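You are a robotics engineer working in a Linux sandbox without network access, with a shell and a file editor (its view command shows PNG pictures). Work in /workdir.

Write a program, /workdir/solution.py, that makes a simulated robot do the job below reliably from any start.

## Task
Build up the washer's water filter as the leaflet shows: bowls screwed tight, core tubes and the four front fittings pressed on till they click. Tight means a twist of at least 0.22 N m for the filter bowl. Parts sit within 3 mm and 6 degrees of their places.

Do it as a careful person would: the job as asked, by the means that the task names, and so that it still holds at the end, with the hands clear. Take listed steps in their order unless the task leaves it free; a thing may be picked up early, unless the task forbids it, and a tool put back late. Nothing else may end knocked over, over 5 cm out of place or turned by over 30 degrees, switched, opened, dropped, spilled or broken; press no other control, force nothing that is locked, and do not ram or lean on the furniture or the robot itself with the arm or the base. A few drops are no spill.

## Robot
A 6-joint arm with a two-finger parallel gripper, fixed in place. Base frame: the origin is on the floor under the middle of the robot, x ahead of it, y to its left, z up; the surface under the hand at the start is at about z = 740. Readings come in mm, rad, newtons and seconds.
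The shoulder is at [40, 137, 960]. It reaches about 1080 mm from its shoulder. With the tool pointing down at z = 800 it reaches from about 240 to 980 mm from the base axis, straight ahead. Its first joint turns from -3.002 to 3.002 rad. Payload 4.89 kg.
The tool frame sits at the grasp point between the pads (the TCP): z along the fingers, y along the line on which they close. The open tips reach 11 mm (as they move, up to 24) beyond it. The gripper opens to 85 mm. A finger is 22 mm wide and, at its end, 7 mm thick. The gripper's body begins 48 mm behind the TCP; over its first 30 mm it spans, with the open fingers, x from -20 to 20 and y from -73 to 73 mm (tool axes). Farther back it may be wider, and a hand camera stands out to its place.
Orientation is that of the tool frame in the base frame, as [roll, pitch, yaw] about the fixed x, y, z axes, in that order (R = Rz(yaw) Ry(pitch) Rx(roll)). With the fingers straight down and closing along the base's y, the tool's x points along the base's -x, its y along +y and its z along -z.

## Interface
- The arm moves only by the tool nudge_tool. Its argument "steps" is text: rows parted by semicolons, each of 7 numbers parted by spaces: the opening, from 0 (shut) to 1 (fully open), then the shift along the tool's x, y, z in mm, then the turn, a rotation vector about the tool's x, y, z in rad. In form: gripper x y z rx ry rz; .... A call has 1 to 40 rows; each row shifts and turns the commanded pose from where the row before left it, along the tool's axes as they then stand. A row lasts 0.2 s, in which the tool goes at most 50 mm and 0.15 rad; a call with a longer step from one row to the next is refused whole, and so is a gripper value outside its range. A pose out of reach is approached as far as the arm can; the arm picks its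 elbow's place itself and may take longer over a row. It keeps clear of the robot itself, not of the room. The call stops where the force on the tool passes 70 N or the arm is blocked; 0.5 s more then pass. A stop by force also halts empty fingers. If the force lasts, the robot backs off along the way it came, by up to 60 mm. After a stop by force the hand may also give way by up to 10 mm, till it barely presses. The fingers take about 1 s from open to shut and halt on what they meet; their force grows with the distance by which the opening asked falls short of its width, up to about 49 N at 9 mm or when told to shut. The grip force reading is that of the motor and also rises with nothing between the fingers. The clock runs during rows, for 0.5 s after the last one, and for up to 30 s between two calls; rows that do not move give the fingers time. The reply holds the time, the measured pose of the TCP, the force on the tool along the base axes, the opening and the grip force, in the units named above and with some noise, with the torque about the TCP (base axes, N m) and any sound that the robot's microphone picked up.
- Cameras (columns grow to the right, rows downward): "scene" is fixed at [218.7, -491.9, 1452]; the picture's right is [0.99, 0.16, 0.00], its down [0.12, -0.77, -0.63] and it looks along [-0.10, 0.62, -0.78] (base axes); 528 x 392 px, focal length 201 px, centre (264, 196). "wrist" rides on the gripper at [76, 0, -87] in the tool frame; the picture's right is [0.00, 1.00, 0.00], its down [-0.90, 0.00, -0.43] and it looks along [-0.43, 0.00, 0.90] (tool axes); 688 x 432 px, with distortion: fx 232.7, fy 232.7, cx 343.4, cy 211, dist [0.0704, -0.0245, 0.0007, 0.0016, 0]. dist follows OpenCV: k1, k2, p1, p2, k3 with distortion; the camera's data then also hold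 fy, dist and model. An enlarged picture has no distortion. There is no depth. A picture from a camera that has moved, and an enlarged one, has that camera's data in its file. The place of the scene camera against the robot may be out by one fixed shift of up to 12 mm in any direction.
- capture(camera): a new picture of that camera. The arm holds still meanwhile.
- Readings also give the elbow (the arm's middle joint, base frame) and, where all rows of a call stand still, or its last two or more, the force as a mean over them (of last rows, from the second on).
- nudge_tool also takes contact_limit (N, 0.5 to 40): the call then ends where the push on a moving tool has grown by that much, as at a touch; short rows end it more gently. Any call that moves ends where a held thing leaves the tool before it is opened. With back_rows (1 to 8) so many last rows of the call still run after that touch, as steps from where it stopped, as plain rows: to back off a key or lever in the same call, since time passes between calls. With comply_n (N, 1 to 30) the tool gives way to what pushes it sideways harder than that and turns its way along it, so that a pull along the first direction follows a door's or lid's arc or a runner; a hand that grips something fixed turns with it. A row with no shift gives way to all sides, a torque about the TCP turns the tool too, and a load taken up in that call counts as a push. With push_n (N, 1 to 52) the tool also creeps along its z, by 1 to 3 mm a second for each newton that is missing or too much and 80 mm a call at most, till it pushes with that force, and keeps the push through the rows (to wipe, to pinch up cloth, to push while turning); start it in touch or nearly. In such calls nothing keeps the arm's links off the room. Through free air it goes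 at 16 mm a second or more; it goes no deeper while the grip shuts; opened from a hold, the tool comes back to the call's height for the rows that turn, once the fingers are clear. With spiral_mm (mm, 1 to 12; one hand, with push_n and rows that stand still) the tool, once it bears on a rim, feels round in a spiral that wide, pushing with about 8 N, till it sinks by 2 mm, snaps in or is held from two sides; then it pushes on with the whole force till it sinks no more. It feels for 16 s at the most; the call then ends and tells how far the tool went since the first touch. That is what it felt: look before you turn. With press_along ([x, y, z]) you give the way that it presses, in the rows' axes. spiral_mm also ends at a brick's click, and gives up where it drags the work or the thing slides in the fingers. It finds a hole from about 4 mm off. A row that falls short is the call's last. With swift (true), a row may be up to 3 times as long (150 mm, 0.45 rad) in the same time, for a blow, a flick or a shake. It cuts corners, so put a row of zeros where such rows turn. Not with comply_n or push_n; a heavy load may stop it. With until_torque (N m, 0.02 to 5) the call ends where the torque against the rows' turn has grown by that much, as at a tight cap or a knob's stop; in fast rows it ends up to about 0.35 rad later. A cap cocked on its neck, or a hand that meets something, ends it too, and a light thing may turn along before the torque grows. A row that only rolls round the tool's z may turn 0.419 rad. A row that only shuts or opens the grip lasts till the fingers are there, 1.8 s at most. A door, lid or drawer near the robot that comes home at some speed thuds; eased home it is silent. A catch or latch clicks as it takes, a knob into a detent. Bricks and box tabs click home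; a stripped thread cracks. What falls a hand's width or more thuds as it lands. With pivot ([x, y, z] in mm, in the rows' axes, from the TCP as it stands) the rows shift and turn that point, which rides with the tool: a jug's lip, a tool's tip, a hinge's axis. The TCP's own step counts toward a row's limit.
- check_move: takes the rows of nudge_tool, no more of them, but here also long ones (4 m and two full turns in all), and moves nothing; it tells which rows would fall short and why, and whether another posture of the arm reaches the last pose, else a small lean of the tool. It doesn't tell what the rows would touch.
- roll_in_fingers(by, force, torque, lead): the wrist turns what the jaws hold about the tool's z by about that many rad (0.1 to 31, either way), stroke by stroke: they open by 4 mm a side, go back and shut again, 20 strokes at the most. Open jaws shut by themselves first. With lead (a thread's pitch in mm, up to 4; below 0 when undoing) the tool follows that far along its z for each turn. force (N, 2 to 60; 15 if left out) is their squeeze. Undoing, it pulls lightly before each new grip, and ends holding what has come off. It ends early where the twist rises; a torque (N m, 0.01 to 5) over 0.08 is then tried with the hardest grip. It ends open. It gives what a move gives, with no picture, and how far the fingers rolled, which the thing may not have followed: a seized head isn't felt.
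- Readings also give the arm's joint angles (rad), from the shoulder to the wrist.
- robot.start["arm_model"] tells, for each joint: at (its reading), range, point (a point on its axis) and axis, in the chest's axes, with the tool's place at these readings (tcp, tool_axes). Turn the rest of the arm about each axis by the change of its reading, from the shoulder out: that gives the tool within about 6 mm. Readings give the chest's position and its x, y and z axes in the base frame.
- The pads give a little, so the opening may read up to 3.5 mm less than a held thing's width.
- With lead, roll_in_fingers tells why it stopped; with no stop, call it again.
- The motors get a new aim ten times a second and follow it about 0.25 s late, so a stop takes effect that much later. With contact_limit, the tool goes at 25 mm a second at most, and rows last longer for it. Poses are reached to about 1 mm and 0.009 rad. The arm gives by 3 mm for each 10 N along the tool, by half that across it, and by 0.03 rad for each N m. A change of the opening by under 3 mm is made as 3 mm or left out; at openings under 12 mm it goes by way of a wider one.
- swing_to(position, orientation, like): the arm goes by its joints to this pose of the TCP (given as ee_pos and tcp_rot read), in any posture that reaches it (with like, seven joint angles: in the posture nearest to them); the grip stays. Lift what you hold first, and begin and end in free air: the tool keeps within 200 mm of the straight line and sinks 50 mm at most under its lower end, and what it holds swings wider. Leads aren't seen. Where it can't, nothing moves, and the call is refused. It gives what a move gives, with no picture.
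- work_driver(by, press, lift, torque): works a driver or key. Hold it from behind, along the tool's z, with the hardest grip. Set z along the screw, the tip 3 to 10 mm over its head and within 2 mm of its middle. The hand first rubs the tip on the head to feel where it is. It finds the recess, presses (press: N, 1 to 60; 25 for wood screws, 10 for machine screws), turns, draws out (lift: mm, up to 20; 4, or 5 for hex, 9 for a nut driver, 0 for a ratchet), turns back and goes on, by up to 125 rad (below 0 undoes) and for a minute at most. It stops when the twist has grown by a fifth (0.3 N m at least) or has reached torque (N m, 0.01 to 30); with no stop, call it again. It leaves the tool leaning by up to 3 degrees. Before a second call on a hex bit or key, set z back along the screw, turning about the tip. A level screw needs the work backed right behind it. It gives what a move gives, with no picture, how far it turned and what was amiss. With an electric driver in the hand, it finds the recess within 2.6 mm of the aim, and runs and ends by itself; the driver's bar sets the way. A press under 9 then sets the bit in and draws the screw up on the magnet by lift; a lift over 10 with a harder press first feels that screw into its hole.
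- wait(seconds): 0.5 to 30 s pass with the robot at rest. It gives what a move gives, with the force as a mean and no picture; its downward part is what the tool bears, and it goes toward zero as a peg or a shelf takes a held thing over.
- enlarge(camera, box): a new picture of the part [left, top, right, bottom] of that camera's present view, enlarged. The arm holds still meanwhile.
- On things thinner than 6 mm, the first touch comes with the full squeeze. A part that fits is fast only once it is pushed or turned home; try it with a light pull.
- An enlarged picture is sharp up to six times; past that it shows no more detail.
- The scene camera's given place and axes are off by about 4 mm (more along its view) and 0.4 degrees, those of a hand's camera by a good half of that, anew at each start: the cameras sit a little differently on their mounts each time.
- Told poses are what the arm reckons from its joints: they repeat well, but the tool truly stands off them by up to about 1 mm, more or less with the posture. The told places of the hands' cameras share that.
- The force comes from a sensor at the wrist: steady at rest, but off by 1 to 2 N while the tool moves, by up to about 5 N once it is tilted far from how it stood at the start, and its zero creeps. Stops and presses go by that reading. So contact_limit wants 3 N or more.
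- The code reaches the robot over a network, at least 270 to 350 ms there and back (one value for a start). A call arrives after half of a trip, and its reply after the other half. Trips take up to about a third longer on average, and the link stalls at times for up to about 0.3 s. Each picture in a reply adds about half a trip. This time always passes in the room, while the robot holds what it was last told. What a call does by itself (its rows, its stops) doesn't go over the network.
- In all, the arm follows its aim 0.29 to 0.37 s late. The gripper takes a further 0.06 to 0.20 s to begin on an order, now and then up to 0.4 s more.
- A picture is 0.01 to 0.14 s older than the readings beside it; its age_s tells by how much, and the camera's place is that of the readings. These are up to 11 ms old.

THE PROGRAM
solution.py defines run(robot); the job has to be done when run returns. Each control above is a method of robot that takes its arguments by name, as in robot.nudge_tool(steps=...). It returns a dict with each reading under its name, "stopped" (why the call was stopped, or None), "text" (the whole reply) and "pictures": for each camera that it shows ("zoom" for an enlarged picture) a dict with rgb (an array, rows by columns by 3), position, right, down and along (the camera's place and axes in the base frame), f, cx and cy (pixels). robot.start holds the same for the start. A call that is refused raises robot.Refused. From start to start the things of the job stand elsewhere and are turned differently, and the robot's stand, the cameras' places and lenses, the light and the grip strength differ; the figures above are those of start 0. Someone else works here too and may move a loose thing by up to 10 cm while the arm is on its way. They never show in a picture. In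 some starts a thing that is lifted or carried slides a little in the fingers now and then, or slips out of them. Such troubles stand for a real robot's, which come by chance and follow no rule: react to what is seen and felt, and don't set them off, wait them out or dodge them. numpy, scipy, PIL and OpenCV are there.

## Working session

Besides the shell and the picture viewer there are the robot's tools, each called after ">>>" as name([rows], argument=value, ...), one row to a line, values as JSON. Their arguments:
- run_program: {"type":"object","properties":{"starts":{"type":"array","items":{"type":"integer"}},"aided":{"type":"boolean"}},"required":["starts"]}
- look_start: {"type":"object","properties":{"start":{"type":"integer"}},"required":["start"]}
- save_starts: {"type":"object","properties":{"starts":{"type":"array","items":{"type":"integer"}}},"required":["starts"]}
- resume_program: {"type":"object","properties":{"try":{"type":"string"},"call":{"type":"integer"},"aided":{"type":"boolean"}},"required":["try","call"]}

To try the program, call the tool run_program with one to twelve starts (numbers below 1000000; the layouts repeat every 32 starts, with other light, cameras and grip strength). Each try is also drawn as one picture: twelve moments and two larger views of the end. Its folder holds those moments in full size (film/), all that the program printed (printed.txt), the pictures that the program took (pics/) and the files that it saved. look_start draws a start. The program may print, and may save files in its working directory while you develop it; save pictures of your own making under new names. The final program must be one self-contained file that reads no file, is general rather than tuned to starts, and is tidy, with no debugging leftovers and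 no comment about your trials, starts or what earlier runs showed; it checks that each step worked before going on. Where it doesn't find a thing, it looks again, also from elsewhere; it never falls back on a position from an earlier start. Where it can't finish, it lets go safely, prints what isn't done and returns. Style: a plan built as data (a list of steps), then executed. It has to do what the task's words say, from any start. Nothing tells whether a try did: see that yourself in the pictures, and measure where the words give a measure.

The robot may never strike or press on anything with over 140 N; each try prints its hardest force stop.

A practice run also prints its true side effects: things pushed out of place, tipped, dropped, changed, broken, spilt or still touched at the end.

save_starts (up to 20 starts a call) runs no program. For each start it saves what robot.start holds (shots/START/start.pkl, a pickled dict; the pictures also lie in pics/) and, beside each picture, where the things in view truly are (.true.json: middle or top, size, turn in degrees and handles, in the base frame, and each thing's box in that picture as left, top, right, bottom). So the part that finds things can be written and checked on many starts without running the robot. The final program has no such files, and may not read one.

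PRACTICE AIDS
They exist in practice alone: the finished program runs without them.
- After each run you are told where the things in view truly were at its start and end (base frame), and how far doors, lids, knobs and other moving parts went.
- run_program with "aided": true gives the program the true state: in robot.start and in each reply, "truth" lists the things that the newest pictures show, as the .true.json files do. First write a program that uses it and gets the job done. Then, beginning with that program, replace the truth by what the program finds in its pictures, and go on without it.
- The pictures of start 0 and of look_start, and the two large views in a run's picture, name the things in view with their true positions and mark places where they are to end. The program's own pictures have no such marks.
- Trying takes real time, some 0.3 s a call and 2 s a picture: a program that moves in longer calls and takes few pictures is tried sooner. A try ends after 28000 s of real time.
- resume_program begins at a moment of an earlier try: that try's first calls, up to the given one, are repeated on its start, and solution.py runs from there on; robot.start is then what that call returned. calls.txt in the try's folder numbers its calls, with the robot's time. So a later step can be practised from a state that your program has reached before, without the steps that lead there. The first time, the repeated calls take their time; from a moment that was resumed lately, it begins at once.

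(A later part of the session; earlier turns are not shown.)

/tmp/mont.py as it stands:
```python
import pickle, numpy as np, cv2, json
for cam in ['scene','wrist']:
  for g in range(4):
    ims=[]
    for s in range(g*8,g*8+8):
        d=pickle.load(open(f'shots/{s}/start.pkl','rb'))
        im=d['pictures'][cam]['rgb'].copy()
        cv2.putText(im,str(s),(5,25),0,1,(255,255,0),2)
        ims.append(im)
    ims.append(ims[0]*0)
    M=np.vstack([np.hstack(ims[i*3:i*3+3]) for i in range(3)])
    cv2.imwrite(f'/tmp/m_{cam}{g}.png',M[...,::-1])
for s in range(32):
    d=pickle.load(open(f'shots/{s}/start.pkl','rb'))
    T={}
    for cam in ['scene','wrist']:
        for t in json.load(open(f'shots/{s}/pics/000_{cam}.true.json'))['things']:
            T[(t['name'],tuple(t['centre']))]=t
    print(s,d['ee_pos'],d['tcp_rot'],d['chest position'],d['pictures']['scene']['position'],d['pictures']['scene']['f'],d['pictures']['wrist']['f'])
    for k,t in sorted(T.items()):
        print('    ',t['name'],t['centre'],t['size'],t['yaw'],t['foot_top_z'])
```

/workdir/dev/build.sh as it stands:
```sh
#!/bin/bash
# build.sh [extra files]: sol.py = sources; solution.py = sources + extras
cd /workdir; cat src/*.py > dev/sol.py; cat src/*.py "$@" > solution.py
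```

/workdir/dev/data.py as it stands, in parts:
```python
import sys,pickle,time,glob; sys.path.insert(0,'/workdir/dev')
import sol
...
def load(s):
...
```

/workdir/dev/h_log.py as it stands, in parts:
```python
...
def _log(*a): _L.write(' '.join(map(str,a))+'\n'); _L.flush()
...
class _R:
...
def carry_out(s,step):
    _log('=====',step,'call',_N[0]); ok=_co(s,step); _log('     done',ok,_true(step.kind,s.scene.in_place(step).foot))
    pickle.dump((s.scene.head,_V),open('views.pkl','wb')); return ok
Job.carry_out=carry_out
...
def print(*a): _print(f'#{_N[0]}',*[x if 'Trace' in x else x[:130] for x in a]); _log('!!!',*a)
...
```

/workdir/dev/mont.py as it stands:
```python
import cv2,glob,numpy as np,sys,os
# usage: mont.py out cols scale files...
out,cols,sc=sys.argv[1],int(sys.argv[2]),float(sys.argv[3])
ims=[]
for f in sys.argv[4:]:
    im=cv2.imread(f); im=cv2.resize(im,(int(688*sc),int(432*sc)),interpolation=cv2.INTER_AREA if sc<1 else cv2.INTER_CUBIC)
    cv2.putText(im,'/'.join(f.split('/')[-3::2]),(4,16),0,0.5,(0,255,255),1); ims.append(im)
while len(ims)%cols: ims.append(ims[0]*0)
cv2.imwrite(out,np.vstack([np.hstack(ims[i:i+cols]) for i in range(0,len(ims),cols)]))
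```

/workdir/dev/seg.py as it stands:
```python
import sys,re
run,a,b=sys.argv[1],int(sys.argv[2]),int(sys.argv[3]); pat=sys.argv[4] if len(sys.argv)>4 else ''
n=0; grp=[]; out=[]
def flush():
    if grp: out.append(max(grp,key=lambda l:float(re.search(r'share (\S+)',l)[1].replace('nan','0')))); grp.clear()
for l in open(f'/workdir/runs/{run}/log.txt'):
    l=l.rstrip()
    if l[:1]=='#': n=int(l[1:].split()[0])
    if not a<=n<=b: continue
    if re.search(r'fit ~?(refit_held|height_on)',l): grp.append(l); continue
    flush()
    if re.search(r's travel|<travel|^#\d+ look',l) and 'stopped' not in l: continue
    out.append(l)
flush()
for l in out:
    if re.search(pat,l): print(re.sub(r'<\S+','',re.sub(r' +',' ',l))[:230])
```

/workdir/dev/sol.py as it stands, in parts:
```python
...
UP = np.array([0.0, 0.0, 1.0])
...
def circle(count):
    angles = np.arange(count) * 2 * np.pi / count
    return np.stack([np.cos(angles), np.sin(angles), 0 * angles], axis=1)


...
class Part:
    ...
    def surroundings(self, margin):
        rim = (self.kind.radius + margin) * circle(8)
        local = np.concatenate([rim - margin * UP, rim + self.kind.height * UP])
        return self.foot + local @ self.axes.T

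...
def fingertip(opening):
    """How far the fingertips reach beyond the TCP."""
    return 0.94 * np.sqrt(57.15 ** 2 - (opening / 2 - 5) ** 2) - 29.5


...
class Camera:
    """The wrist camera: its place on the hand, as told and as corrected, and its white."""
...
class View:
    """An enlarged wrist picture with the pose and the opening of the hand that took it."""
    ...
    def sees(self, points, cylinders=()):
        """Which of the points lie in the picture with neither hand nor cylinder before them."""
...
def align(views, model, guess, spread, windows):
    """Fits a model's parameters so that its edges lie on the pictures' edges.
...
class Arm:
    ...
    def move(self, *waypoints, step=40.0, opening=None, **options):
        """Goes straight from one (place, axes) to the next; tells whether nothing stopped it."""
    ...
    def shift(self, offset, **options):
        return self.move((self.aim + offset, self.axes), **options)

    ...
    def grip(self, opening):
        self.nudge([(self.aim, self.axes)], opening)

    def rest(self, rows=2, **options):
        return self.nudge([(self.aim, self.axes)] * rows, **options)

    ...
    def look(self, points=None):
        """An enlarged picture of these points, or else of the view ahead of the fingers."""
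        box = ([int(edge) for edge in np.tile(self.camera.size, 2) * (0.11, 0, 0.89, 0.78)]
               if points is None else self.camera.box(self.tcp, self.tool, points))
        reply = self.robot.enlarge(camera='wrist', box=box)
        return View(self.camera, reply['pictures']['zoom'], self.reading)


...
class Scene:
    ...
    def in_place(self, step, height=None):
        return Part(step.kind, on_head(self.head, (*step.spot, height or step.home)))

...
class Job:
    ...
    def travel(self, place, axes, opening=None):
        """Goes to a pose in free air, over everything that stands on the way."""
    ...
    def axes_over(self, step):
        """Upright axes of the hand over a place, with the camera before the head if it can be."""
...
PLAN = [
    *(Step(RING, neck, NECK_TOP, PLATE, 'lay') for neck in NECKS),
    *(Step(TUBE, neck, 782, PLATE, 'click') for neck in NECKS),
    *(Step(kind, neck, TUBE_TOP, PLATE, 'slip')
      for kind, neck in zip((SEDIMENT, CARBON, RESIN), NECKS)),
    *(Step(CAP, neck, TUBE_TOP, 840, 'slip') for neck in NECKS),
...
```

```bash
cd /workdir && python dev/seg.py 025_start19 109 175 | cut -c1-190; for s in 0 1 4 5 21; do echo S$s; python dev/seg.py 025_start$s 50 200 'seal|lower|!!!' | grep -v refit_loose | cut -c1-170 | head -32; done
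```

```text
 fit ~height_on_head seal ring [731.23 201.11 769.33] moved [ 0.01 0.02 -0.67] lean 0.0 share 0.52 col 0.62 true-est [0.77 0.89 0.67] tilt 0
 done True true-est [0.78 0.9 0. ] tilt 0
===== seal ring at +85 mm along the head call 109
 fit refit_loose seal ring [409.76 481.27 753.01] moved [-0.25 0.23 0.01] lean 0.0 share 0.90 col 1.00 true-est [ 0.24 -0.27 -0.01] tilt 0
#114 221s take [412.5, 505.1, 871.2] F [0.7, -0.2, 0.2] o 18.9
#115 225s take [392.4, 498.8, 789.7] F [0.4, 0.2, 0.0] o 18.9
 fit refit_loose seal ring [409.46 480.69 753.02] moved [-0.3 -0.59 0.01] lean 0.0 share 0.89 col 1.00 true-est [ 0.54 0.31 -0.02] tilt 0
#117 227s take [392.6, 498.8, 789.7] F [0.1, -0.2, 0.3] o 18.9
#118 229s lower [392.7, 498.1, 775.7] F [0.0, 0.2, 0.2] o 18.9
 fit refit_loose seal ring [409.78 480.66 753.02] moved [ 0.32 -0.03 0. ] lean 0.0 share 0.90 col 1.00 true-est [ 0.22 0.34 -0.02] tilt 0
#120 231s grip [392.7, 498.1, 775.7] F [0.1, 0.0, -0.2] o 8.5
#121 233s take [392.4, 498.1, 800.6] F [0.2, 0.2, -0.1] o 8.5
 fit ~refit_held seal ring [689.18 128.73 817.97] moved [ 0.09 0.14 -0.25] lean 0.2 share 0.85 col 1.00 true-est [-0.18 0.27 0.03] tilt 0
 head [707.11 214.4 ] 239.49 [] [0.96]
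#125 241s line_up [700.6, 147.9, 813.2] F [0.2, -0.2, 0.0] o 8.5
#126 242s line_up [700.6, 146.6, 813.1] F [0.4, 0.2, 0.3] o 8.5
#127 244s lower [700.1, 146.9, 810.4] F [-0.1, 0.3, 0.8] o 8.5 stopped in row 6: TOUCH
#128 246s grip [700.1, 146.9, 810.4] F [-0.1, 0.3, 0.4] o 16.3
#129 247s mount [700.3, 146.9, 822.4] F [-0.1, 0.0, -0.6] o 16.3
#132 254s lower [688.9, 128.1, 810.2] F [-0.2, 0.4, 0.5] o 46.2 stopped in row 13: TOUCH
#133 255s lower [689.2, 128.5, 809.2] F [1.2, 0.6, 0.9] o 46.2 stopped in row 4: TOUCH
#134 257s lower [689.4, 128.5, 808.8] F [1.1, 0.4, 0.6] o 46.2 stopped in row 3: TOUCH
#135 258s press [689.1, 128.4, 808.4] F [-0.4, 2.7, 4.0] o 46.2
#136 260s press [689.4, 128.5, 808.1] F [-0.2, 0.8, 6.7] o 46.2
#137 261s press_from_above [688.8, 128.1, 834.9] F [0.0, -0.1, 0.0] o 46.2
 head [707.1 215.31] 239.50 [] [0.96]
 fit ~height_on_head seal ring [688.09 127.86 777.64] moved [-0. 0. -0.36] lean 0.0 share 0.40 col 0.54 true-est [-0.09 -0.86 -8.64] tilt 18
!!! seal ring at +85 mm along the head: not home yet
#142 269s lower [689.1, 129.5, 808.1] F [0.5, 0.3, 0.3] o 46.2 stopped in row 14: TOUCH
#143 271s lower [689.1, 129.5, 808.1] F [0.8, 0.6, 0.8] o 46.2 stopped in row 3: TOUCH
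#144 272s lower [689.1, 129.4, 808.0] F [0.5, 1.3, 0.8] o 46.2 stopped in row 3: TOUCH
#145 274s press [689.1, 129.4, 807.9] F [-0.6, 0.5, 4.2] o 46.2
#146 275s press [689.2, 129.1, 807.5] F [-1.1, 2.8, 8.6] o 46.2
#147 276s press [689.1, 129.4, 806.0] F [0.6, 1.9, 8.6] o 46.6
#148 278s press [689.1, 129.3, 805.8] F [-2.6, 3.2, 14.0] o 47.4
#149 279s press [689.1, 129.3, 805.7] F [-0.9, 0.6, 17.8] o 47.4
#150 281s press_from_above [687.9, 128.8, 828.2] F [-0.1, 0.5, -0.4] o 46.2
 head [706.96 215.25] 239.51 [] [0.96]
 fit ~height_on_head seal ring [687.96 127.78 786.43] moved [-0. -0.02 0.43] lean 0.0 share 0.55 col 0.54 true-est [ 0.04 0.22 -16.43] tilt 16
!!! seal ring at +85 mm along the head: not home yet
#155 289s lower [689.0, 128.8, 806.9] F [0.5, 0.4, 0.9] o 46.2 stopped in row 15: TOUCH
#156 291s lower [689.1, 129.0, 806.8] F [0.9, 0.3, 0.7] o 46.2 stopped in row 3: TOUCH
#157 292s lower [689.1, 129.0, 806.8] F [0.5, 0.4, 0.6] o 46.2 stopped in row 3: TOUCH
#158 293s press [689.0, 128.9, 806.6] F [-0.3, 2.4, 5.0] o 46.2
#159 295s press [689.3, 129.1, 806.3] F [-1.3, 0.4, 8.7] o 46.6
#160 296s press [689.2, 129.2, 806.2] F [0.5, 0.2, 11.4] o 46.6
#161 298s press [689.2, 129.2, 806.0] F [-0.3, 0.5, 15.4] o 46.6
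#162 299s press_from_above [688.2, 128.3, 828.8] F [-0.1, 0.2, -0.3] o 46.2
 head [707.22 215.26] 239.51 [] [0.93]
 fit ~height_on_head seal ring [688.21 127.79 786.35] moved [-0. -0.02 0.35] lean 0.0 share 0.53 col 0.54 true-est [ -0.21 0.21 -16.35] tilt 16
!!! seal ring at +85 mm along the head: not home yet
#167 308s lower [689.3, 128.3, 807.4] F [0.7, 0.6, 0.7] o 46.2 stopped in row 16: TOUCH
#168 309s lower [689.4, 128.5, 807.3] F [0.8, 0.3, 0.5] o 46.2 stopped in row 3: TOUCH
#169 311s lower [689.4, 128.7, 807.1] F [1.0, 0.5, 0.5] o 46.2 stopped in row 3: TOUCH
#170 312s press [689.4, 128.8, 806.9] F [-0.6, 0.7, 4.5] o 46.2
#171 313s press [689.6, 129.1, 806.6] F [-1.2, 0.4, 6.1] o 46.6
#172 315s press [689.5, 129.1, 806.5] F [0.8, 0.6, 10.0] o 46.6
#173 316s press [689.4, 128.9, 806.2] F [-0.3, 2.7, 15.0] o 47.4
#174 318s press_from_above [688.3, 128.5, 829.3] F [0.2, -0.1, 0.0] o 46.2
S0
 found 19 of 19 [('carbon c', 495.0, 635.0, 745.0), ('core tub', 513.0, 412.0, 745.0), ('cartridg', 502.0, 522.0, 746.0), ('seal rin', 459.0, 359.0, 754.0), ('cartridg', 
===== seal ring at -85 mm along the head call 52
#60 130s lower [477.2, 343.9, 776.7] F [0.1, 0.2, -0.5] o 18.3
 fit ~refit_held seal ring [540.7 238.07 816.4 ] moved [ 0.19 0.06 -1.91] lean 0.4 share 0.67 col 1.00 true-est [ 0.3 -1.07 1.6 ] tilt 1
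#70 152s lower [519.7, 223.3, 809.6] F [0.2, 0.4, -0.7] o 8.6 stopped in row 9: TOUCH
#75 163s lower [541.0, 239.3, 806.3] F [1.7, 0.5, -0.7] o 47.2 stopped in row 15: TOUCH
#76 164s lower [541.4, 239.1, 805.9] F [1.4, -0.1, -0.3] o 47.2 stopped in row 3: TOUCH
#77 166s lower [541.4, 239.2, 805.2] F [1.4, 0.1, -0.3] o 47.2 stopped in row 4: TOUCH
 fit ~height_on_head seal ring [539.6 238. 783.21] moved [-0.01 0. -2.79] lean 0.0 share 0.55 col 1.00 true-est [ 0.4 1. -14.21] tilt 14
!!! seal ring at -85 mm along the head: not home yet
#85 180s lower [540.9, 238.5, 804.0] F [-0.1, -0.2, -0.8] o 47.2 stopped in row 18: TOUCH
#86 182s lower [540.3, 238.7, 795.0] F [-0.4, 0.2, 0.4] o 47.2 stopped in row 7: TOUCH
!!! seal ring at -85 mm along the head: the part slipped out of the fingers
 found 18 of 18 [('carbon c', 495.0, 635.0, 745.0), ('core tub', 513.0, 412.0, 745.0), ('seal rin', 400.0, 419.0, 753.0), ('shut-off', 851.0, 109.0, 745.0), ('cartridg', 
#130 278s lower [539.9, 239.0, 795.0] F [0.0, -0.1, 0.0] o 46.8 stopped in row 20: TOUCH
!!! seal ring at -85 mm along the head: the part slipped out of the fingers
 found 18 of 18 [('carbon c', 495.0, 635.0, 745.0), ('cartridg', 502.0, 522.0, 746.0), ('cartridg', 562.0, 462.0, 746.0), ('core tub', 513.0, 412.0, 745.0), ('shut-off', 
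#175 373s lower [539.3, 239.2, 795.0] F [0.0, 0.2, -0.3] o 46.4 stopped in row 20: TOUCH
 fit ~height_on_head seal ring [539.53 238.07 771.77] moved [-0.03 0. 1.77] lean 0.0 share 0.77 col 0.62 true-est [-0.53 0.93 -1.77] tilt 0
===== seal ring at +0 mm along the head call 183
#191 405s lower [418.3, 407.4, 776.4] F [-0.3, -0.6, -0.4] o 18.3
 fit ~refit_held seal ring [610.34 284.91 813.19] moved [0.04 0.01 0.66] lean 0.3 share 0.53 col 1.00 true-est [ 0.66 -0.91 3.81] tilt 1
S1
 found 19 of 19 [('seal rin', 496.0, 467.0, 753.0), ('seal rin', 375.0, 587.0, 753.0), ('seal rin', 435.0, 527.0, 753.0), ('shut-off', 888.0, 216.0, 746.0), ('core tub', 
===== seal ring at -85 mm along the head call 55
#63 137s lower [513.7, 451.9, 776.2] F [-0.1, -0.3, 0.2] o 18.2
 fit ~refit_held seal ring [625.84 260.06 817.27] moved [ 0.13 0.19 -0.7 ] lean 0.5 share 0.78 col 1.00 true-est [ 0.16 -1.06 0.73] tilt 0
#74 161s lower [616.8, 237.0, 810.3] F [0.6, -0.4, 0.5] o 8.0 stopped in row 7: TOUCH
#79 173s lower [625.8, 260.4, 795.7] F [-0.2, -0.1, 0.1] o 46.7 stopped in row 20: TOUCH
 fit ~height_on_head seal ring [625.61 259.6 772.15] moved [-0.03 0.01 2.15] lean 0.0 share 0.81 col 0.67 true-est [-0.61 0.4 -2.15] tilt 0
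===== seal ring at +0 mm along the head call 85
#93 203s lower [454.7, 514.9, 776.0] F [0.1, -0.3, -0.2] o 18.6
 fit ~refit_held seal ring [656.94 339.21 816.95] moved [ 0.04 0.02 -0.5 ] lean 0.6 share 0.78 col 1.00 true-est [ 0.06 -0.21 0.05] tilt 1
#102 224s lower [649.0, 315.6, 810.3] F [-0.3, -0.3, -0.4] o 8.0 stopped in row 7: TOUCH
#107 236s lower [656.8, 339.3, 795.5] F [-0.6, -0.5, 1.2] o 46.7 stopped in row 20: TOUCH
 fit ~height_on_head seal ring [657.24 338.43 768.2 ] moved [-0.01 -0.03 -1.8 ] lean 0.0 share 0.65 col 0.58 true-est [-0.24 -1.43 1.8 ] tilt 0
===== seal ring at +85 mm along the head call 113
#121 262s lower [358.7, 606.3, 775.4] F [-0.4, -0.5, 0.3] o 18.6
 fit ~refit_held seal ring [689.19 418.04 821.21] moved [-0.01 0.03 3.62] lean 0.3 share 0.36 col 1.00
!!! seal ring at +85 mm along the head: the seal ring sits askew in the fingers
#129 282s lower [543.1, 342.1, 764.2] F [0.1, -0.2, 0.7] o 8.0 stopped in row 19: TOUCH
 found 17 of 17 [('shut-off', 888.0, 216.0, 745.0), ('seal rin', 552.0, 365.0, 740.0), ('core tub', 428.0, 640.0, 745.0), ('carbon c', 531.0, 743.0, 745.0), ('cartridg', 
#178 384s lower [543.2, 342.7, 764.3] F [-0.4, 0.5, 0.7] o 18.6 stopped in row 5: TOUCH
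 fit ~refit_held seal ring [689.97 417.26 817.36] moved [ 0.11 0.15 -0.61] lean 0.1 share 0.78 col 1.00 true-est [ 0.03 -1.26 0.64] tilt 1
#187 398s lower [681.3, 394.7, 810.8] F [-0.2, 0.0, 0.3] o 0.0 stopped in row 7: the held thing left the tool; the commanded pose is now the measured one
!!! seal ring at +85 mm along the head: the part slipped out of the fingers
S4
 found 19 of 19 [('carbon c', 567.0, 566.0, 745.0), ('seal rin', 531.0, 289.0, 753.0), ('shut-off', 923.0, 38.0, 745.0), ('seal rin', 410.0, 410.0, 753.0), ('seal rin', 4
===== seal ring at -85 mm along the head call 52
#59 126s lower [393.0, 427.7, 777.3] F [0.3, -0.1, -0.2] o 18.9
 fit ~refit_held seal ring [631.13 119.31 819.13] moved [-0.01 -0.01 0.14] lean 0.2 share 0.80 col 1.00 true-est [-0.13 0.69 -0.13] tilt 0
#68 142s lower [615.6, 101.5, 810.5] F [-0.3, 0.2, -0.3] o 8.5 stopped in row 7: TOUCH
#73 153s lower [630.2, 119.1, 795.6] F [-0.1, 0.2, 0.1] o 47.1 stopped in row 20: TOUCH
 fit ~height_on_head seal ring [632.21 119.44 771.31] moved [0.01 0.02 1.31] lean 0.0 share 0.56 col 0.62 true-est [-0.21 0.56 -1.31] tilt 0
===== seal ring at +0 mm along the head call 79
#87 178s lower [451.8, 367.2, 775.5] F [0.1, 0.0, 0.7] o 17.9
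 fit ~refit_held seal ring [690.37 180.44 816.07] moved [ 0.15 0.08 -1.66] lean 0.2 share 0.64 col 1.00 true-est [-0.37 -0.44 1.93] tilt 0
#96 194s lower [675.9, 161.5, 810.6] F [0.2, -0.2, -0.2] o 8.5 stopped in row 7: TOUCH
#103 208s lower [692.8, 180.3, 795.7] F [-0.8, 0.0, 0.7] o 47.1 stopped in row 20: TOUCH
 fit ~height_on_head seal ring [691.61 180.27 769.91] moved [ 0.03 0.03 -0.09] lean 0.0 share 0.76 col 0.62 true-est [-0.61 0.73 0.09] tilt 0
===== seal ring at +85 mm along the head call 109
#117 232s lower [513.9, 307.9, 775.7] F [-0.5, 0.0, -0.4] o 17.9
 fit ~refit_held seal ring [750.63 241.36 819.63] moved [-0.19 -0.12 1.43] lean 0.3 share 0.59 col 1.00 true-est [-1.63 1.64 -1.63] tilt 1
#126 248s lower [733.3, 224.5, 810.5] F [0.3, -0.2, -0.2] o 8.5 stopped in row 4: TOUCH
#131 259s lower [750.4, 241.6, 795.8] F [-0.1, 0.8, 0.8] o 47.1 stopped in row 21: TOUCH
 fit ~height_on_head seal ring [750.86 241. 768.26] moved [ 0. -0.03 -1.74] lean 0.0 share 0.65 col 0.62 true-est [-0.86 -0. 1.74] tilt 0
#144 281s lower [463.9, 465.1, 810.8] F [0.1, 0.6, 0.6] o 33.1
#152 296s lower [631.4, 120.0, 843.5] F [0.1, -0.1, -0.5] o 14.7
#153 297s lower [631.5, 120.0, 840.3] F [-0.4, 0.2, 0.0] o 14.7
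#154 299s lower [631.5, 120.1, 837.0] F [-0.3, 0.1, 0.2] o 14.7 stopped in row 6: TOUCH
#170 325s lower [523.9, 402.9, 812.4] F [-0.2, -0.4, 0.3] o 33.1
#178 339s lower [691.8, 180.0, 844.9] F [-0.3, 0.3, 0.1] o 14.7
#179 340s lower [691.8, 179.9, 842.8] F [0.0, 0.0, 0.1] o 14.7
#180 343s lower [692.0, 180.0, 838.8] F [-0.3, 0.2, 0.8] o 14.7 stopped in row 6: TOUCH
#198 371s lower [584.4, 342.5, 811.6] F [0.1, 0.2, 0.0] o 33.1
S5
 found 19 of 19 [('seal rin', 495.0, 467.0, 752.0), ('seal rin', 434.0, 527.0, 752.0), ('seal rin', 374.0, 587.0, 752.0), ('carbon c', 530.0, 743.0, 745.0), ('shut-off', 
===== seal ring at -85 mm along the head call 52
#59 125s lower [514.4, 453.3, 775.9] F [-0.1, 0.1, 0.4] o 18.4
 fit ~refit_held seal ring [682.51 458.18 813.28] moved [ 0. -0.02 0.64] lean 0.1 share 0.58 col 1.00 true-est [-1.51 -1.18 4.72] tilt 1
#68 143s lower [662.7, 472.8, 810.5] F [-0.7, 0.0, 0.6] o 8.1 stopped in row 10: TOUCH
#74 156s lower [682.1, 457.7, 795.6] F [0.0, 0.2, 0.6] o 46.7 stopped in row 20: TOUCH
 fit ~height_on_head seal ring [681.32 456.83 771.93] moved [ 0.03 -0.04 1.93] lean 0.0 share 0.70 col 0.62 true-est [ 0.68 0.17 -1.93] tilt 0
===== seal ring at +0 mm along the head call 80
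#88 184s lower [455.6, 515.8, 775.6] F [-0.7, -0.2, -0.4] o 18.9
 fit ~refit_held seal ring [741.6 397.75 815.26] moved [ 0.05 -0.11 -1.74] lean 0.0 share 0.75 col 1.00 true-est [-0.6 0.25 1.74] tilt 0
#96 201s lower [724.5, 413.5, 810.4] F [-0.8, 0.4, 0.4] o 8.1 stopped in row 8: TOUCH
#101 212s lower [741.9, 398.5, 795.4] F [-0.8, 0.1, 0.7] o 46.7 stopped in row 20: TOUCH
 fit ~height_on_head seal ring [741.85 397.11 768.54] moved [-0.01 0.01 -1.46] lean 0.0 share 0.58 col 0.62 true-est [-0.85 -0.11 1.46] tilt 0
===== seal ring at +85 mm along the head call 107
#116 235s lower [357.5, 604.4, 775.9] F [-1.0, -0.3, 0.4] o 18.9
 fit ~refit_held seal ring [801.53 337.31 818.4 ] moved [-0.2 0.28 0.46] lean 0.3 share 0.77 col 1.00 true-est [ 0.47 0.69 -0.4 ] tilt 1
#125 252s lower [785.2, 354.6, 810.2] F [-0.7, -0.2, 0.3] o 8.5 stopped in row 7: TOUCH
#130 264s lower [801.0, 337.2, 795.4] F [-0.7, -0.1, 0.6] o 47.1 stopped in row 20: TOUCH
 fit ~height_on_head seal ring [801.81 337.38 771.65] moved [-0.02 0.02 1.65] lean 0.0 share 0.67 col 0.62 true-est [ 0.19 0.62 -1.65] tilt 0
#143 285s lower [547.2, 520.2, 811.1] F [-0.9, 0.2, 0.3] o 33.1
#152 299s lower [681.5, 457.1, 844.4] F [-0.8, -0.2, 0.1] o 14.7
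#153 300s lower [681.5, 457.1, 841.2] F [-0.8, 0.1, 0.1] o 14.7
#154 302s lower [681.3, 457.2, 837.2] F [-0.5, 0.3, 0.6] o 14.7 stopped in row 6: TOUCH
#171 329s lower [486.8, 580.0, 811.2] F [0.1, -0.6, 0.2] o 33.1
#181 346s lower [741.5, 396.6, 843.0] F [-0.1, -0.6, -0.3] o 14.7
#182 347s lower [741.5, 396.6, 839.9] F [-0.6, -0.1, -0.2] o 14.7
#183 349s lower [741.8, 396.8, 836.7] F [-0.2, -0.6, 0.1] o 14.7 stopped in row 7: TOUCH
S21
 found 19 of 19 [('shut-off', 817.0, 144.0, 745.0), ('seal rin', 364.0, 456.0, 753.0), ('carbon c', 460.0, 671.0, 745.0), ('seal rin', 424.0, 396.0, 753.0), ('seal rin', 
===== seal ring at -85 mm along the head call 51
#58 116s lower [441.2, 379.2, 776.7] F [0.1, 0.0, 0.5] o 18.4
 fit ~refit_held seal ring [647.91 334.94 817.23] moved [ 0.03 0.12 -0.53] lean 0.2 share 0.79 col 1.00 true-est [0.09 0.06 0.77] tilt 1
#67 132s lower [654.8, 357.6, 810.4] F [0.2, 0.2, 0.5] o 8.3 stopped in row 8: TOUCH
#72 143s lower [648.2, 335.5, 795.4] F [0.4, 0.1, 0.3] o 46.1 stopped in row 20: TOUCH
 fit ~height_on_head seal ring [648. 334.27 769.9 ] moved [-0.02 0.01 -0.1 ] lean 0.0 share 0.68 col 0.62 true-est [-0. -0.27 0.1 ] tilt 0
===== seal ring at +0 mm along the head call 78
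#86 171s lower [384.8, 443.0, 775.2] F [0.1, 0.1, 0.4] o 18.4
 fit ~refit_held seal ring [623.07 253.63 815.82] moved [ 0.12 0.27 -0.44] lean 0.3 share 0.78 col 0.95 true-est [-0.07 0.37 0.18] tilt 0
#95 187s lower [629.5, 275.7, 810.3] F [0.2, 0.1, 0.5] o 8.0 stopped in row 6: TOUCH
#100 196s lower [623.5, 253.7, 809.3] F [-0.1, 0.0, 0.5] o 46.7 stopped in row 13: TOUCH
#101 198s lower [623.6, 253.9, 808.8] F [0.1, 0.1, -0.1] o 46.7 stopped in row 3: TOUCH
#102 200s lower [623.4, 253.9, 795.4] F [0.1, 0.2, 1.0] o 46.7 stopped in row 9: TOUCH
 fit ~height_on_head seal ring [622.71 253.25 769.3 ] moved [ 0.01 0.03 -0.7 ] lean 0.0 share 0.55 col 0.62 true-est [0.29 0.75 0.7 ] tilt 0
===== seal ring at +85 mm along the head call 108
#116 223s lower [285.9, 533.6, 775.0] F [0.1, 0.2, 0.5] o 18.9
 fit ~refit_held seal ring [597.11 172.98 815.97] moved [-0.01 0.04 -0.85] lean 0.3 share 0.77 col 1.00 true-est [-0.11 0.02 0.03] tilt 1
#124 237s lower [604.7, 194.7, 810.3] F [0.3, 0.2, 0.5] o 8.3 stopped in row 6: TOUCH
#129 248s lower [597.1, 172.4, 795.5] F [0.0, 0.6, 0.8] o 47.2 stopped in row 20: TOUCH
 fit ~height_on_head seal ring [597.69 172.21 771.73] moved [0.01 0.03 1.73] lean 0.0 share 0.53 col 0.65 true-est [ 0.31 0.79 -1.73] tilt 0
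#142 268s lower [476.6, 449.7, 811.3] F [0.3, 0.0, 0.6] o 33.3
#151 283s lower [647.7, 334.8, 846.4] F [0.1, 0.0, 0.4] o 14.7 stopped in row 7: TOUCH
#152 284s lower [647.7, 334.8, 844.7] F [0.0, 0.3, 0.1] o 14.7
#153 286s lower [647.9, 334.8, 840.6] F [0.3, 0.4, 0.3] o 14.7
#154 288s lower [647.6, 334.2, 837.9] F [0.1, 0.1, 1.3] o 14.7 stopped in row 6: TOUCH
#173 317s lower [415.2, 509.9, 812.0] F [0.0, 0.2, 0.4] o 33.3
#182 332s lower [620.0, 254.2, 845.2] F [0.8, 0.2, 0.3] o 14.7
#183 333s lower [619.9, 253.9, 841.8] F [0.2, 0.1, 0.1] o 14.7
#184 335s lower [620.1, 253.8, 838.3] F [0.5, 0.2, 0.6] o 14.7 stopped in row 6: TOUCH
#200 361s lower [357.9, 570.0, 810.5] F [0.2, 0.0, 0.7] o 33.3
```

```bash
cd /workdir && python - <<'E'
import glob,re
for s,lo,hi in ((19,122,141),):
    n=0
    fs=sorted(glob.glob(f'runs/025_start{s}/pics/*_zoom.png'))
    looks=[l.split() for l in open(f'runs/025_start{s}/log.txt') if re.match(r'#\d+ look',l)]
    print(len(fs),len(looks))
    for f,l in zip(fs,looks):
        if lo<=int(l[0][1:])<=hi+30: print(f,l)
E
cat runs/025_start19/calls.txt | sed -n 120,130p | cut -c1-200
```

```text
58 58
runs/025_start19/pics/148_zoom.png ['#123', 'look', 'refit_held']
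runs/025_start19/pics/149_zoom.png ['#124', 'look', 'track_head']
runs/025_start19/pics/166_zoom.png ['#139', 'look', 'track_head']
runs/025_start19/pics/167_zoom.png ['#140', 'look', 'height_on_head']
runs/025_start19/pics/180_zoom.png ['#152', 'look', 'track_head']
runs/025_start19/pics/181_zoom.png ['#153', 'look', 'height_on_head']
runs/025_start19/pics/194_zoom.png ['#164', 'look', 'track_head']
runs/025_start19/pics/195_zoom.png ['#165', 'look', 'height_on_head']
120 231.0 s nudge_tool
121 232.8 s nudge_tool
122 237.5 s nudge_tool
123 237.8 s enlarge
124 238.3 s enlarge
125 241.1 s nudge_tool
126 242.2 s nudge_tool
127 244.3 s nudge_tool
128 245.6 s nudge_tool
129 247.1 s nudge_tool
130 248.6 s nudge_tool
```

```bash
cd /workdir && python dev/mont.py /tmp/m.png 2 1 runs/025_start19/pics/{148,167,181,149}_zoom.png
```

```text
(no output)
```

View /tmp/m.png

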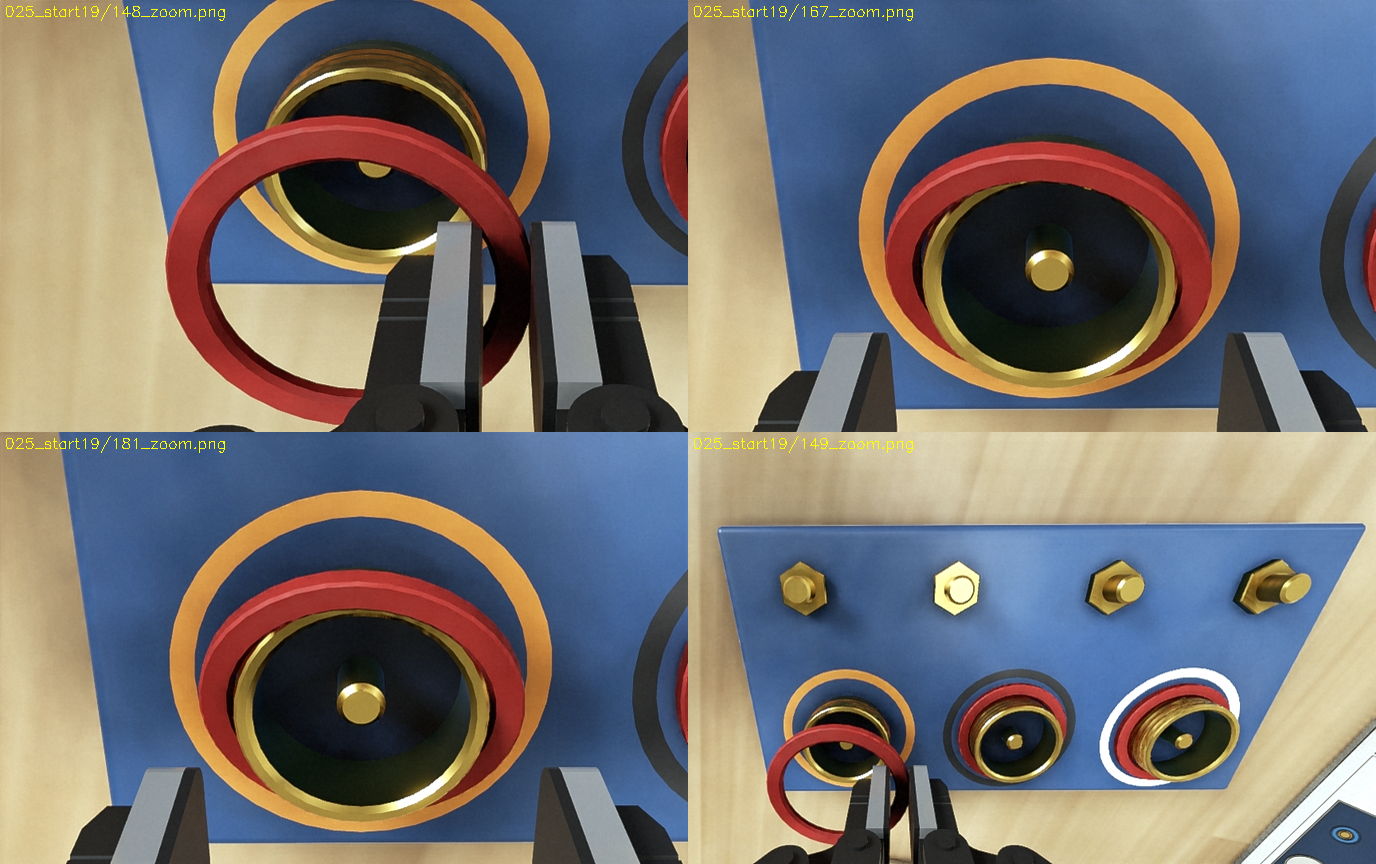

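```bash
cd /workdir && cat >> dev/h_log.py <<'E'
_S={}; _J=[None]
def _snap():
    j=_J[0]
    if j is None or j.scene.head is None: return
    p=lambda q:(q.kind.name,q.foot.tolist(),q.axes.tolist())
    _S[_N[0]]=dict(cam={k:np.array(v).tolist() for k,v in vars(j.arm.camera).items()},head=j.scene.head.tolist(),mounted=[PLAN.index(s) for s in j.scene.mounted],loose=[p(q) for q in j.scene.loose],held=j.held and p(j.held),bare=j.scene.bare[::40].tolist(),opening=j.arm.opening,extra={k:v for k,v in vars(j.scene).items() if k not in('head','mounted','loose','bare')})
_ji=Job.__init__
def _jinit(s,*a): _ji(s,*a); _J[0]=s
Job.__init__=_jinit
_ga=_R.__getattr__
def _ga2(s,k):
    _snap(); return _ga(s,k)
_R.__getattr__=_ga2
_run2=run
def run(robot):
    _run2(robot); pickle.dump(_S,open('states.pkl','wb'))
E
cat > dev/resume.py <<'E'
"""resume.py run call body.py : solution.py = sources + log + state + body (defines test(job))"""
import sys,pickle,os,subprocess,base64,zlib,numpy as np
sys.path.insert(0,'/workdir/dev')
run,call,body=sys.argv[1],int(sys.argv[2]),sys.argv[3]
subprocess.run(['/workdir/dev/build.sh','dev/h_log.py'])
import sol
d=f'/workdir/runs/{run}/'
if os.path.exists(d+'states.pkl'):
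    S=pickle.load(open(d+'states.pkl','rb')); st=S[call]
else:
    s=int(run.split('start')[1]); start=pickle.load(open(f'/workdir/shots/{s}/start.pkl','rb'))
    cam=sol.Camera(start); head,V=pickle.load(open(d+'views.pkl','rb')); cam.correction,cam.gain=V[-1][3],V[-1][4]
    for l in open(d+'log.txt'):
        if l[0]=='#' and int(l[1:].split()[0])>call: break
        if l.startswith('     head'):
            w=l.replace('[',' ').replace(']',' ').split(); head=np.array([float(w[1]),float(w[2]),np.radians(float(w[3]))])
    st=dict(cam={k:np.array(v).tolist() for k,v in vars(cam).items()},head=head.tolist(),mounted=[],loose=[],held=None,bare=[],opening=None,extra={})
blob=base64.b64encode(zlib.compress(pickle.dumps(st))).decode()
open('/workdir/solution.py','a').write(f'''
import base64,zlib
_ST=pickle.loads(zlib.decompress(base64.b64decode("{blob}")))
def _cam(s,start):
    for k,v in _ST['cam'].items(): setattr(s,k,np.array(v))
    s.gain=s.gain.astype(np.float32)
Camera.__init__=_cam
def run(robot):
    _N[0]={call}; r=_R(robot); job=Job(r,PLAN); K={{s.kind.name:s.kind for s in PLAN}}
    p=lambda q:Part(K[q[0]],np.array(q[1]),np.array(q[2]))
    sc=job.scene; sc.head=np.array(_ST['head']); sc.mounted=[PLAN[i] for i in _ST['mounted']]; sc.loose=[p(q) for q in _ST['loose']]
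    sc.bare=np.array(_ST['bare']).reshape(-1,2); job.held=_ST['held'] and p(_ST['held']); vars(sc).update(_ST['extra'])
    if _ST['opening'] is not None: job.arm.opening=_ST['opening']
    try: test(job)
    except Exception: print(traceback.format_exc()[-900:])
    pickle.dump(_S,open('states.pkl','wb'))
'''+open(body).read())
E
cat > /tmp/b1.py <<'E'
def test(job):
    arm,sc=job.arm,job.scene
    step=PLAN[2]; sc.mounted=PLAN[:2]
    axes=job.axes_over(step); c=sc.in_place(step).foot
    def see(): arm.look(sc.in_place(step,780).surroundings(20))
    job.travel(np.array([*c[:2],830]),axes,66)
    see()
    arm.move((np.array([*c[:2],776+fingertip(56)]),axes),step=3,contact_limit=4)
    see()
    for o in (58,55,52,49):
        arm.grip(o); arm.rest(3); _log('grip force',arm.reading['grasp_force']); see()
    arm.grip(60); arm.rest(3); arm.grip(55); arm.rest(3); see()
    arm.shift(20*UP,step=3); see()
E
python dev/resume.py 025_start19 141 /tmp/b1.py; sed -n 139,143p runs/025_start19/calls.txt
```

```text
139 263.1 s enlarge
140 263.7 s enlarge
141 265.7 s nudge_tool
142 269.3 s nudge_tool
143 270.7 s nudge_tool
```

>>> resume_program(try="025_start19", call=141, aided=true)

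```text
start 19: the program ran to its end; ended at 298 s after 24 calls; force stops 0; side effects: wf seal0 is still touched; picture: runs/026_start19/film.png
truly, at the start (base frame, mm): filter head middle [707.0, 215.0, 763.0], turned -120.0 degrees; seal ring middle [410.0, 481.0, 755.0], turned -45.0 degrees; sediment cartridge middle [686.0, 516.0, 780.0], turned -45.0 degrees; cartridge cap middle [513.0, 583.0, 752.0], turned -45.0 degrees; seal ring middle [470.0, 421.0, 755.0], turned -45.0 degrees; carbon cartridge middle [566.0, 636.0, 780.0], turned -45.0 degrees; cartridge cap middle [573.0, 523.0, 752.0], turned -45.0 degrees; seal ring middle [530.0, 361.0, 755.0], turned -45.0 degrees; resin cartridge middle [626.0, 576.0, 780.0], turned -45.0 degrees; cartridge cap middle [633.0, 463.0, 752.0], turned -45.0 degrees; core tube middle [463.0, 534.0, 784.0], turned -45.0 degrees; filter bowl middle [986.0, 194.0, 793.0], turned -45.0 degrees; core tube middle [523.0, 474.0, 784.0], turned -45.0 degrees; filter bowl middle [1047.0, 134.0, 793.0], turned -45.0 degrees; core tube middle [583.0, 414.0, 784.0], turned -45.0 degrees; filter bowl middle [1107.0, 74.0, 793.0], turned -45.0 degrees
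truly, at the end (base frame, mm): filter head middle [707.0, 215.0, 763.0], turned -120.0 degrees; seal ring middle [690.0, 127.0, 798.0], turned -122.0 degrees; seal ring middle [775.0, 274.0, 772.0], turned -116.0 degrees; seal ring middle [732.0, 202.0, 772.0], turned -124.0 degrees; core tube middle [463.0, 534.0, 784.0], turned -45.0 degrees; filter bowl middle [986.0, 194.0, 793.0], turned -45.0 degrees; filter bowl middle [1047.0, 134.0, 793.0], turned -45.0 degrees; filter bowl middle [1107.0, 74.0, 793.0], turned -45.0 degrees; inlet hose tail middle [856.0, 42.0, 767.0], turned -45.0 degrees; outlet hose tail middle [1022.0, 10.0, 767.0], turned -45.0 degrees; pressure gauge middle [892.0, -88.0, 756.0], turned 18.0 degrees; shut-off wheel middle [923.0, 110.0, 759.0], turned -45.0 degrees; bowl tray middle [976.0, 63.0, 748.0], turned -45.0 degrees; cartridge tray middle [544.0, 495.0, 747.0], turned -45.0 degrees; filter leaflet middle [938.0, 457.0, 873.0], turned -45.0 degrees
```

```bash
cd /workdir && cut -c1-170 runs/026_start19/log.txt; python dev/mont.py /tmp/m.png 3 0.66 $(ls runs/026_start19/pics/*_zoom.png | tail -8 | sed -n '1,2p;4,6p;8p')
```

```text
#142 267s travel<test<run [689.0, 129.3, 835.8] F [0.2, 0.1, -0.3] o 46.2 
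#143 269s travel<test<run [688.8, 127.0, 829.6] F [0.2, 0.2, 0.3] o 66.2 
#144 look see
#145 273s test<run<<module> [688.0, 127.0, 795.1] F [0.0, 0.3, 0.1] o 66.2 
#146 look see
#147 275s grip<test<run [688.0, 127.0, 795.1] F [0.0, -0.1, 0.1] o 58.5 
#148 276s rest<test<run [688.0, 127.0, 795.1] F [-0.2, -0.4, -0.2] o 58.5 
grip force 0.0
#149 look see
#150 278s grip<test<run [688.0, 127.0, 795.1] F [0.1, 0.2, 0.6] o 55.9 
#151 280s rest<test<run [688.0, 127.0, 795.2] F [0.3, 0.2, 0.5] o 55.9 
grip force 2.3
#152 look see
#153 282s grip<test<run [688.0, 127.0, 795.3] F [0.0, -0.3, 0.5] o 55.9 
#154 284s rest<test<run [688.0, 127.0, 795.3] F [0.1, -0.2, 0.4] o 55.9 
grip force 15.1
#155 look see
#156 286s grip<test<run [688.1, 127.0, 795.3] F [-0.1, -0.1, 3.1] o 55.9 
#157 288s rest<test<run [688.1, 127.0, 795.3] F [0.2, 0.1, 2.6] o 55.9 
grip force 28.9
#158 look see
#159 290s grip<test<run [688.3, 127.2, 794.5] F [-0.4, -0.2, 0.3] o 60.3 
#160 292s rest<test<run [688.2, 127.2, 794.5] F [-0.2, 0.0, 0.4] o 60.3 
#161 293s grip<test<run [688.3, 127.2, 794.5] F [0.1, -0.2, 0.4] o 55.9 
#162 295s rest<test<run [688.3, 127.2, 794.5] F [-0.3, 0.0, 0.5] o 55.9 
#163 look see
#164 297s test<run<<module> [688.4, 127.5, 815.5] F [0.5, 0.3, -0.2] o 55.9 
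#165 look see
```

View /tmp/m.png

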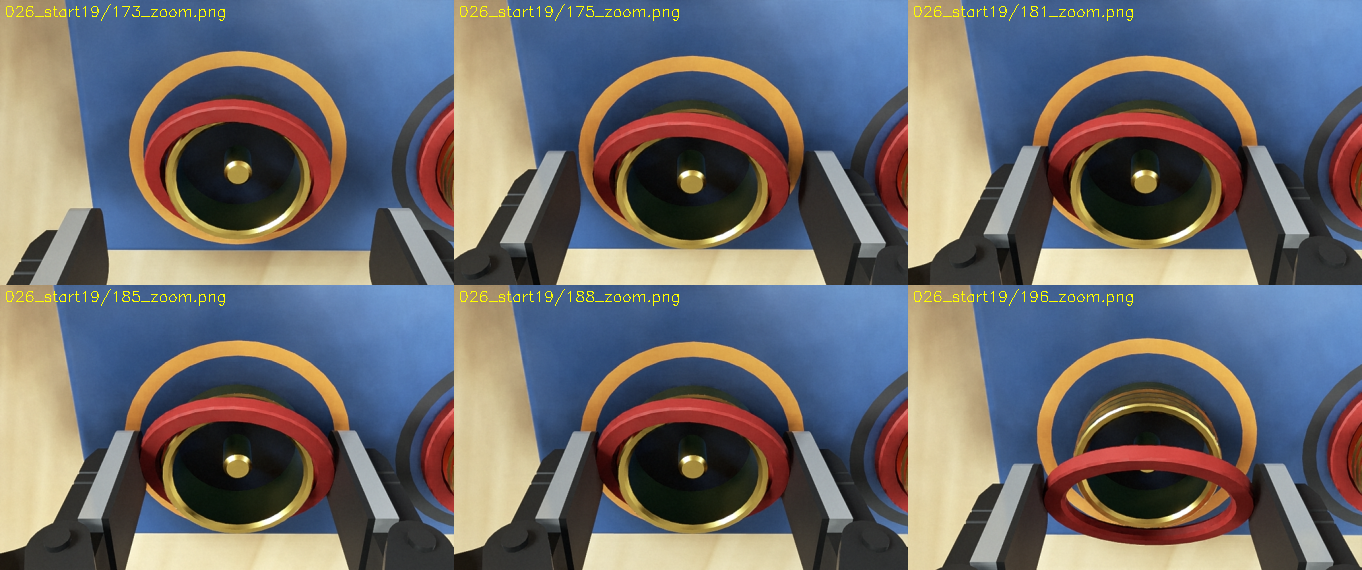

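```bash
cd /workdir && cat dev/data.py | head -50; cat runs/025_start19/pics/148_zoom.json
```

```text
import sys,pickle,time,glob; sys.path.insert(0,'/workdir/dev')
import sol
from sol import *
np.set_printoptions(precision=2,suppress=True,linewidth=170)
STARTS=[0,1,2,4,5,11,13,15,19,21,24,28]
def load(s):
    S,D,T=pickle.load(open(f'/workdir/runs/022_start{s}/data.pkl','rb'))
    cam=Camera(S); V={k:[View(cam,p,r) for t,r,p in D if t==k] for k in('spot','cal','survey')}
    try: x=np.load(f'/tmp/cal{s}.npy'); cam.correction=x[3:]
    except OSError:
        g,_=spot_head(V['spot'][0])
        x,sup=align(V['cal'],MountModel(cam),[*g,0,0,0,0,0,0],[10,10,.1,4,4,4,.008,.008,.008],(10,8,6,4,3,2,1,.7,.7)); np.save(f'/tmp/cal{s}.npy',x)
    U=[]
    for t in T:
        if not any(u['name']==t['name'] and np.linalg.norm(np.subtract(u['centre'],t['centre']))<20 for u in U): U.append(t)
    return cam,V,x[:3],U
def save(name,ims,cols):
    ims=[np.clip(i,0,255).astype(np.uint8) for i in ims]; ims=[np.dstack([i]*3) if i.ndim==2 else i for i in ims]
    h=max(i.shape[0] for i in ims); w=max(i.shape[1] for i in ims)
    ims=[np.pad(i,((0,h-i.shape[0]),(0,w-i.shape[1]),(0,0))) for i in ims]
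    while len(ims)%cols: ims.append(ims[0]*0)
    cv2.imwrite(name,np.vstack([np.hstack(ims[i:i+cols]) for i in range(0,len(ims),cols)])[...,::-1])
K=[RING,TUBE,SEDIMENT,CARBON,RESIN,CAP,BOWL,GAUGE,WHEEL,INLET,OUTLET]; KN={k.name:k for k in K}
def whiten(cam,V,h):
    pts=on_head(h,(*NECKS[0],PLATE)+32.7*circle(48))
    cam.gain=WHITE/np.median(np.concatenate([v.sample(v.project(pts[v.sees(pts,head_cylinders(h))])) for v in V]),0)
def load_close(s):
    S,D=pickle.load(open(f'/workdir/runs/023_start{s}/data.pkl','rb'))
    cam=Camera(S); V={}
    for t,r,p in D: V.setdefault(t,[]).append(View(cam,p,r)); V[t][-1].raw=p['rgb']
    g,_=spot_head(V.pop('spot')[0]); C=V.pop('cal')
    x,sup=align(C,MountModel(cam),[*g,0,0,0,0,0,0],[10,10,.1,4,4,4,.008,.008,.008],(10,8,6,4,3,2,1,.7,.7)); whiten(cam,C,x)
    return V
def draw(v,model,values,crop=True,size=300,raw=None):
    im=np.ascontiguousarray(getattr(v,'raw',v.image)).astype(np.uint8).copy()
    L,_=model.edges(values,v); px=v.project(model.place(values,L))
    if not len(px): return im[:size,:size]
    c=(px.min(0)+px.max(0))/2; h=(px.max(0)-px.min(0)).max()*.62; k=size/2/h
    im=cv2.warpAffine(im,np.array([[k,0,size/2-k*c[0]],[0,k,size/2-k*c[1]]]),(size,size),flags=cv2.INTER_CUBIC)
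    for u,w in (px-c)*k+size/2: cv2.circle(im,(int(u*16),int(w*16)),14,(255,0,255),-1,cv2.LINE_AA,4)
    return im
{"position": [635.9, 186.2, 928.5], "right": [0.5015, 0.8652, 0.0022], "down": [0.7795, -0.4529, 0.4327], "along": [0.3754, -0.2152, -0.9015], "f": 827.6, "cx": 490.4, "cy": 127.4, "age_s": 0.023}
```

```bash
cd /workdir && cat >> dev/data.py <<'E'
def load_run(run,who=None):
    """views of a logged run: list of (call, who, View, log lines that follow)"""
    import json,re
    d=f'/workdir/runs/{run}/'; s=int(run.split('start')[1])
    _,V=pickle.load(open(d+'views.pkl','rb')); fs=sorted(glob.glob(d+'pics/*_zoom.png'),key=lambda f:int(f.split('/')[-1].split('_')[0]))
    js=json.load(open(d+'pics/000_wrist.json')); L=open(d+'log.txt').read().split('\n')
    looks=[i for i,l in enumerate(L) if re.match(r'#\d+ look',l)]; out=[]
    import os,copy
    if os.path.exists(d+'states.pkl'):
        st=next(iter(pickle.load(open(d+'states.pkl','rb')).values())); c0=Camera.__new__(Camera)
        for k,v in st['cam'].items(): setattr(c0,k,np.array(v))
    else: c0=Camera(pickle.load(open(f'/workdir/shots/{s}/start.pkl','rb')))
    for (n,tcp,op,cor,gain),f,i in zip(V,fs[len(fs)-len(looks):],looks):
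        w=L[i].split()[2]; rest=[]
        for l in L[i+1:]:
            if l[:1]=='#': break
            rest.append(l)
        if who and not who(n,w,rest): continue
        cam=copy.copy(c0); cam.correction,cam.gain=cor,gain
        p=json.load(open(f[:-3]+'json')); p['rgb']=cv2.imread(f)[...,::-1]
        v=View(cam,p,{'ee_pos':tcp,'opening':op}); v.raw=p['rgb']; out.append((n,w,v,rest))
    return out
E
cat > /tmp/t8.py <<'E'
import sys; sys.path.insert(0,'/workdir/dev')
from data import *
import re
D=[]
for s in (0,1,4,5,19,21):
    for n,w,v,rest in load_run(f'025_start{s}',lambda n,w,r:w=='take' and r and 'seal ring' in r[0]):
        foot=np.array(re.search(r'\[(.*?)\]',rest[0])[1].split(),float); D.append((s,n,v,foot))
print(len(D))
pickle.dump(D,open('/tmp/rings.pkl','wb'))
class M(Model):
    # params: x y z, ro, ri, top, bottom heights
    def __init__(s,foot,dims): s.foot=foot; s.d=dims; s.others=[]
    def place(s,val,L): return s.foot+val[:3]+L
    def edges(s,val,view):
        ro,ri,lo,hi,ilo,ihi=s.d; eye=view.eye-s.foot-val[:3]; sp=circle(72); T=np.cross(UP,sp)
        near=sp@eye
        L=np.concatenate([ro*sp+np.where(near>ro,lo,hi)[:,None]*UP, ri*sp+np.where(near>ri,ihi,ilo)[:,None]*UP]); T=np.concatenate([T,T])
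        seen=view.sees(s.place(val,L)); return L[seen],T[seen]
for dims in [(28,22,0,4,0,4),(28,22,.5,3.5,.5,3.5),(28,22,.7,3.3,0,4),(28,22,.8,3.2,.8,3.2),(28,21.8,.6,3.4,.6,3.4),(27.9,22,.6,3.4,.6,3.4),(28,22.2,.6,3.4,.6,3.4),(28,21.8,1,3,2,2)]:
    R=[]
    for s,n,v,foot in D:
        if v.tcp[2]>800: continue
        val,sh=align([v],M(foot,dims),np.zeros(3),(3,3,3),(3,2,1.5,1,.7,.5)); R.append([*val,sh[0]])
    R=np.array(R); print(dims,R.mean(0),R.std(0))
E
python /tmp/t8.py
```

```text
60
(28, 22, 0, 4, 0, 4) [ 0.08  0.02 -0.37  0.74] [0.32 0.22 0.65 0.04]
(28, 22, 0.5, 3.5, 0.5, 3.5) [-0.01 -0.02 -0.07  0.9 ] [0.1  0.05 0.18 0.04]
(28, 22, 0.7, 3.3, 0, 4) [-0.02 -0.03  0.05  0.82] [0.09 0.06 0.19 0.04]
(28, 22, 0.8, 3.2, 0.8, 3.2) [-0.05 -0.05  0.33  0.93] [0.19 0.12 0.24 0.05]
(28, 21.8, 0.6, 3.4, 0.6, 3.4) [-0.01 -0.04 -0.05  0.82] [0.1  0.1  0.2  0.04]
(27.9, 22, 0.6, 3.4, 0.6, 3.4) [-0.05 -0.05  0.41  0.92] [0.24 0.15 0.21 0.04]
(28, 22.2, 0.6, 3.4, 0.6, 3.4) [-0.03 -0.02 -0.09  0.93] [0.11 0.07 0.18 0.04]
(28, 21.8, 1, 3, 2, 2) [-0.04 -0.04  0.21  0.94] [0.13 0.08 0.19 0.04]
```

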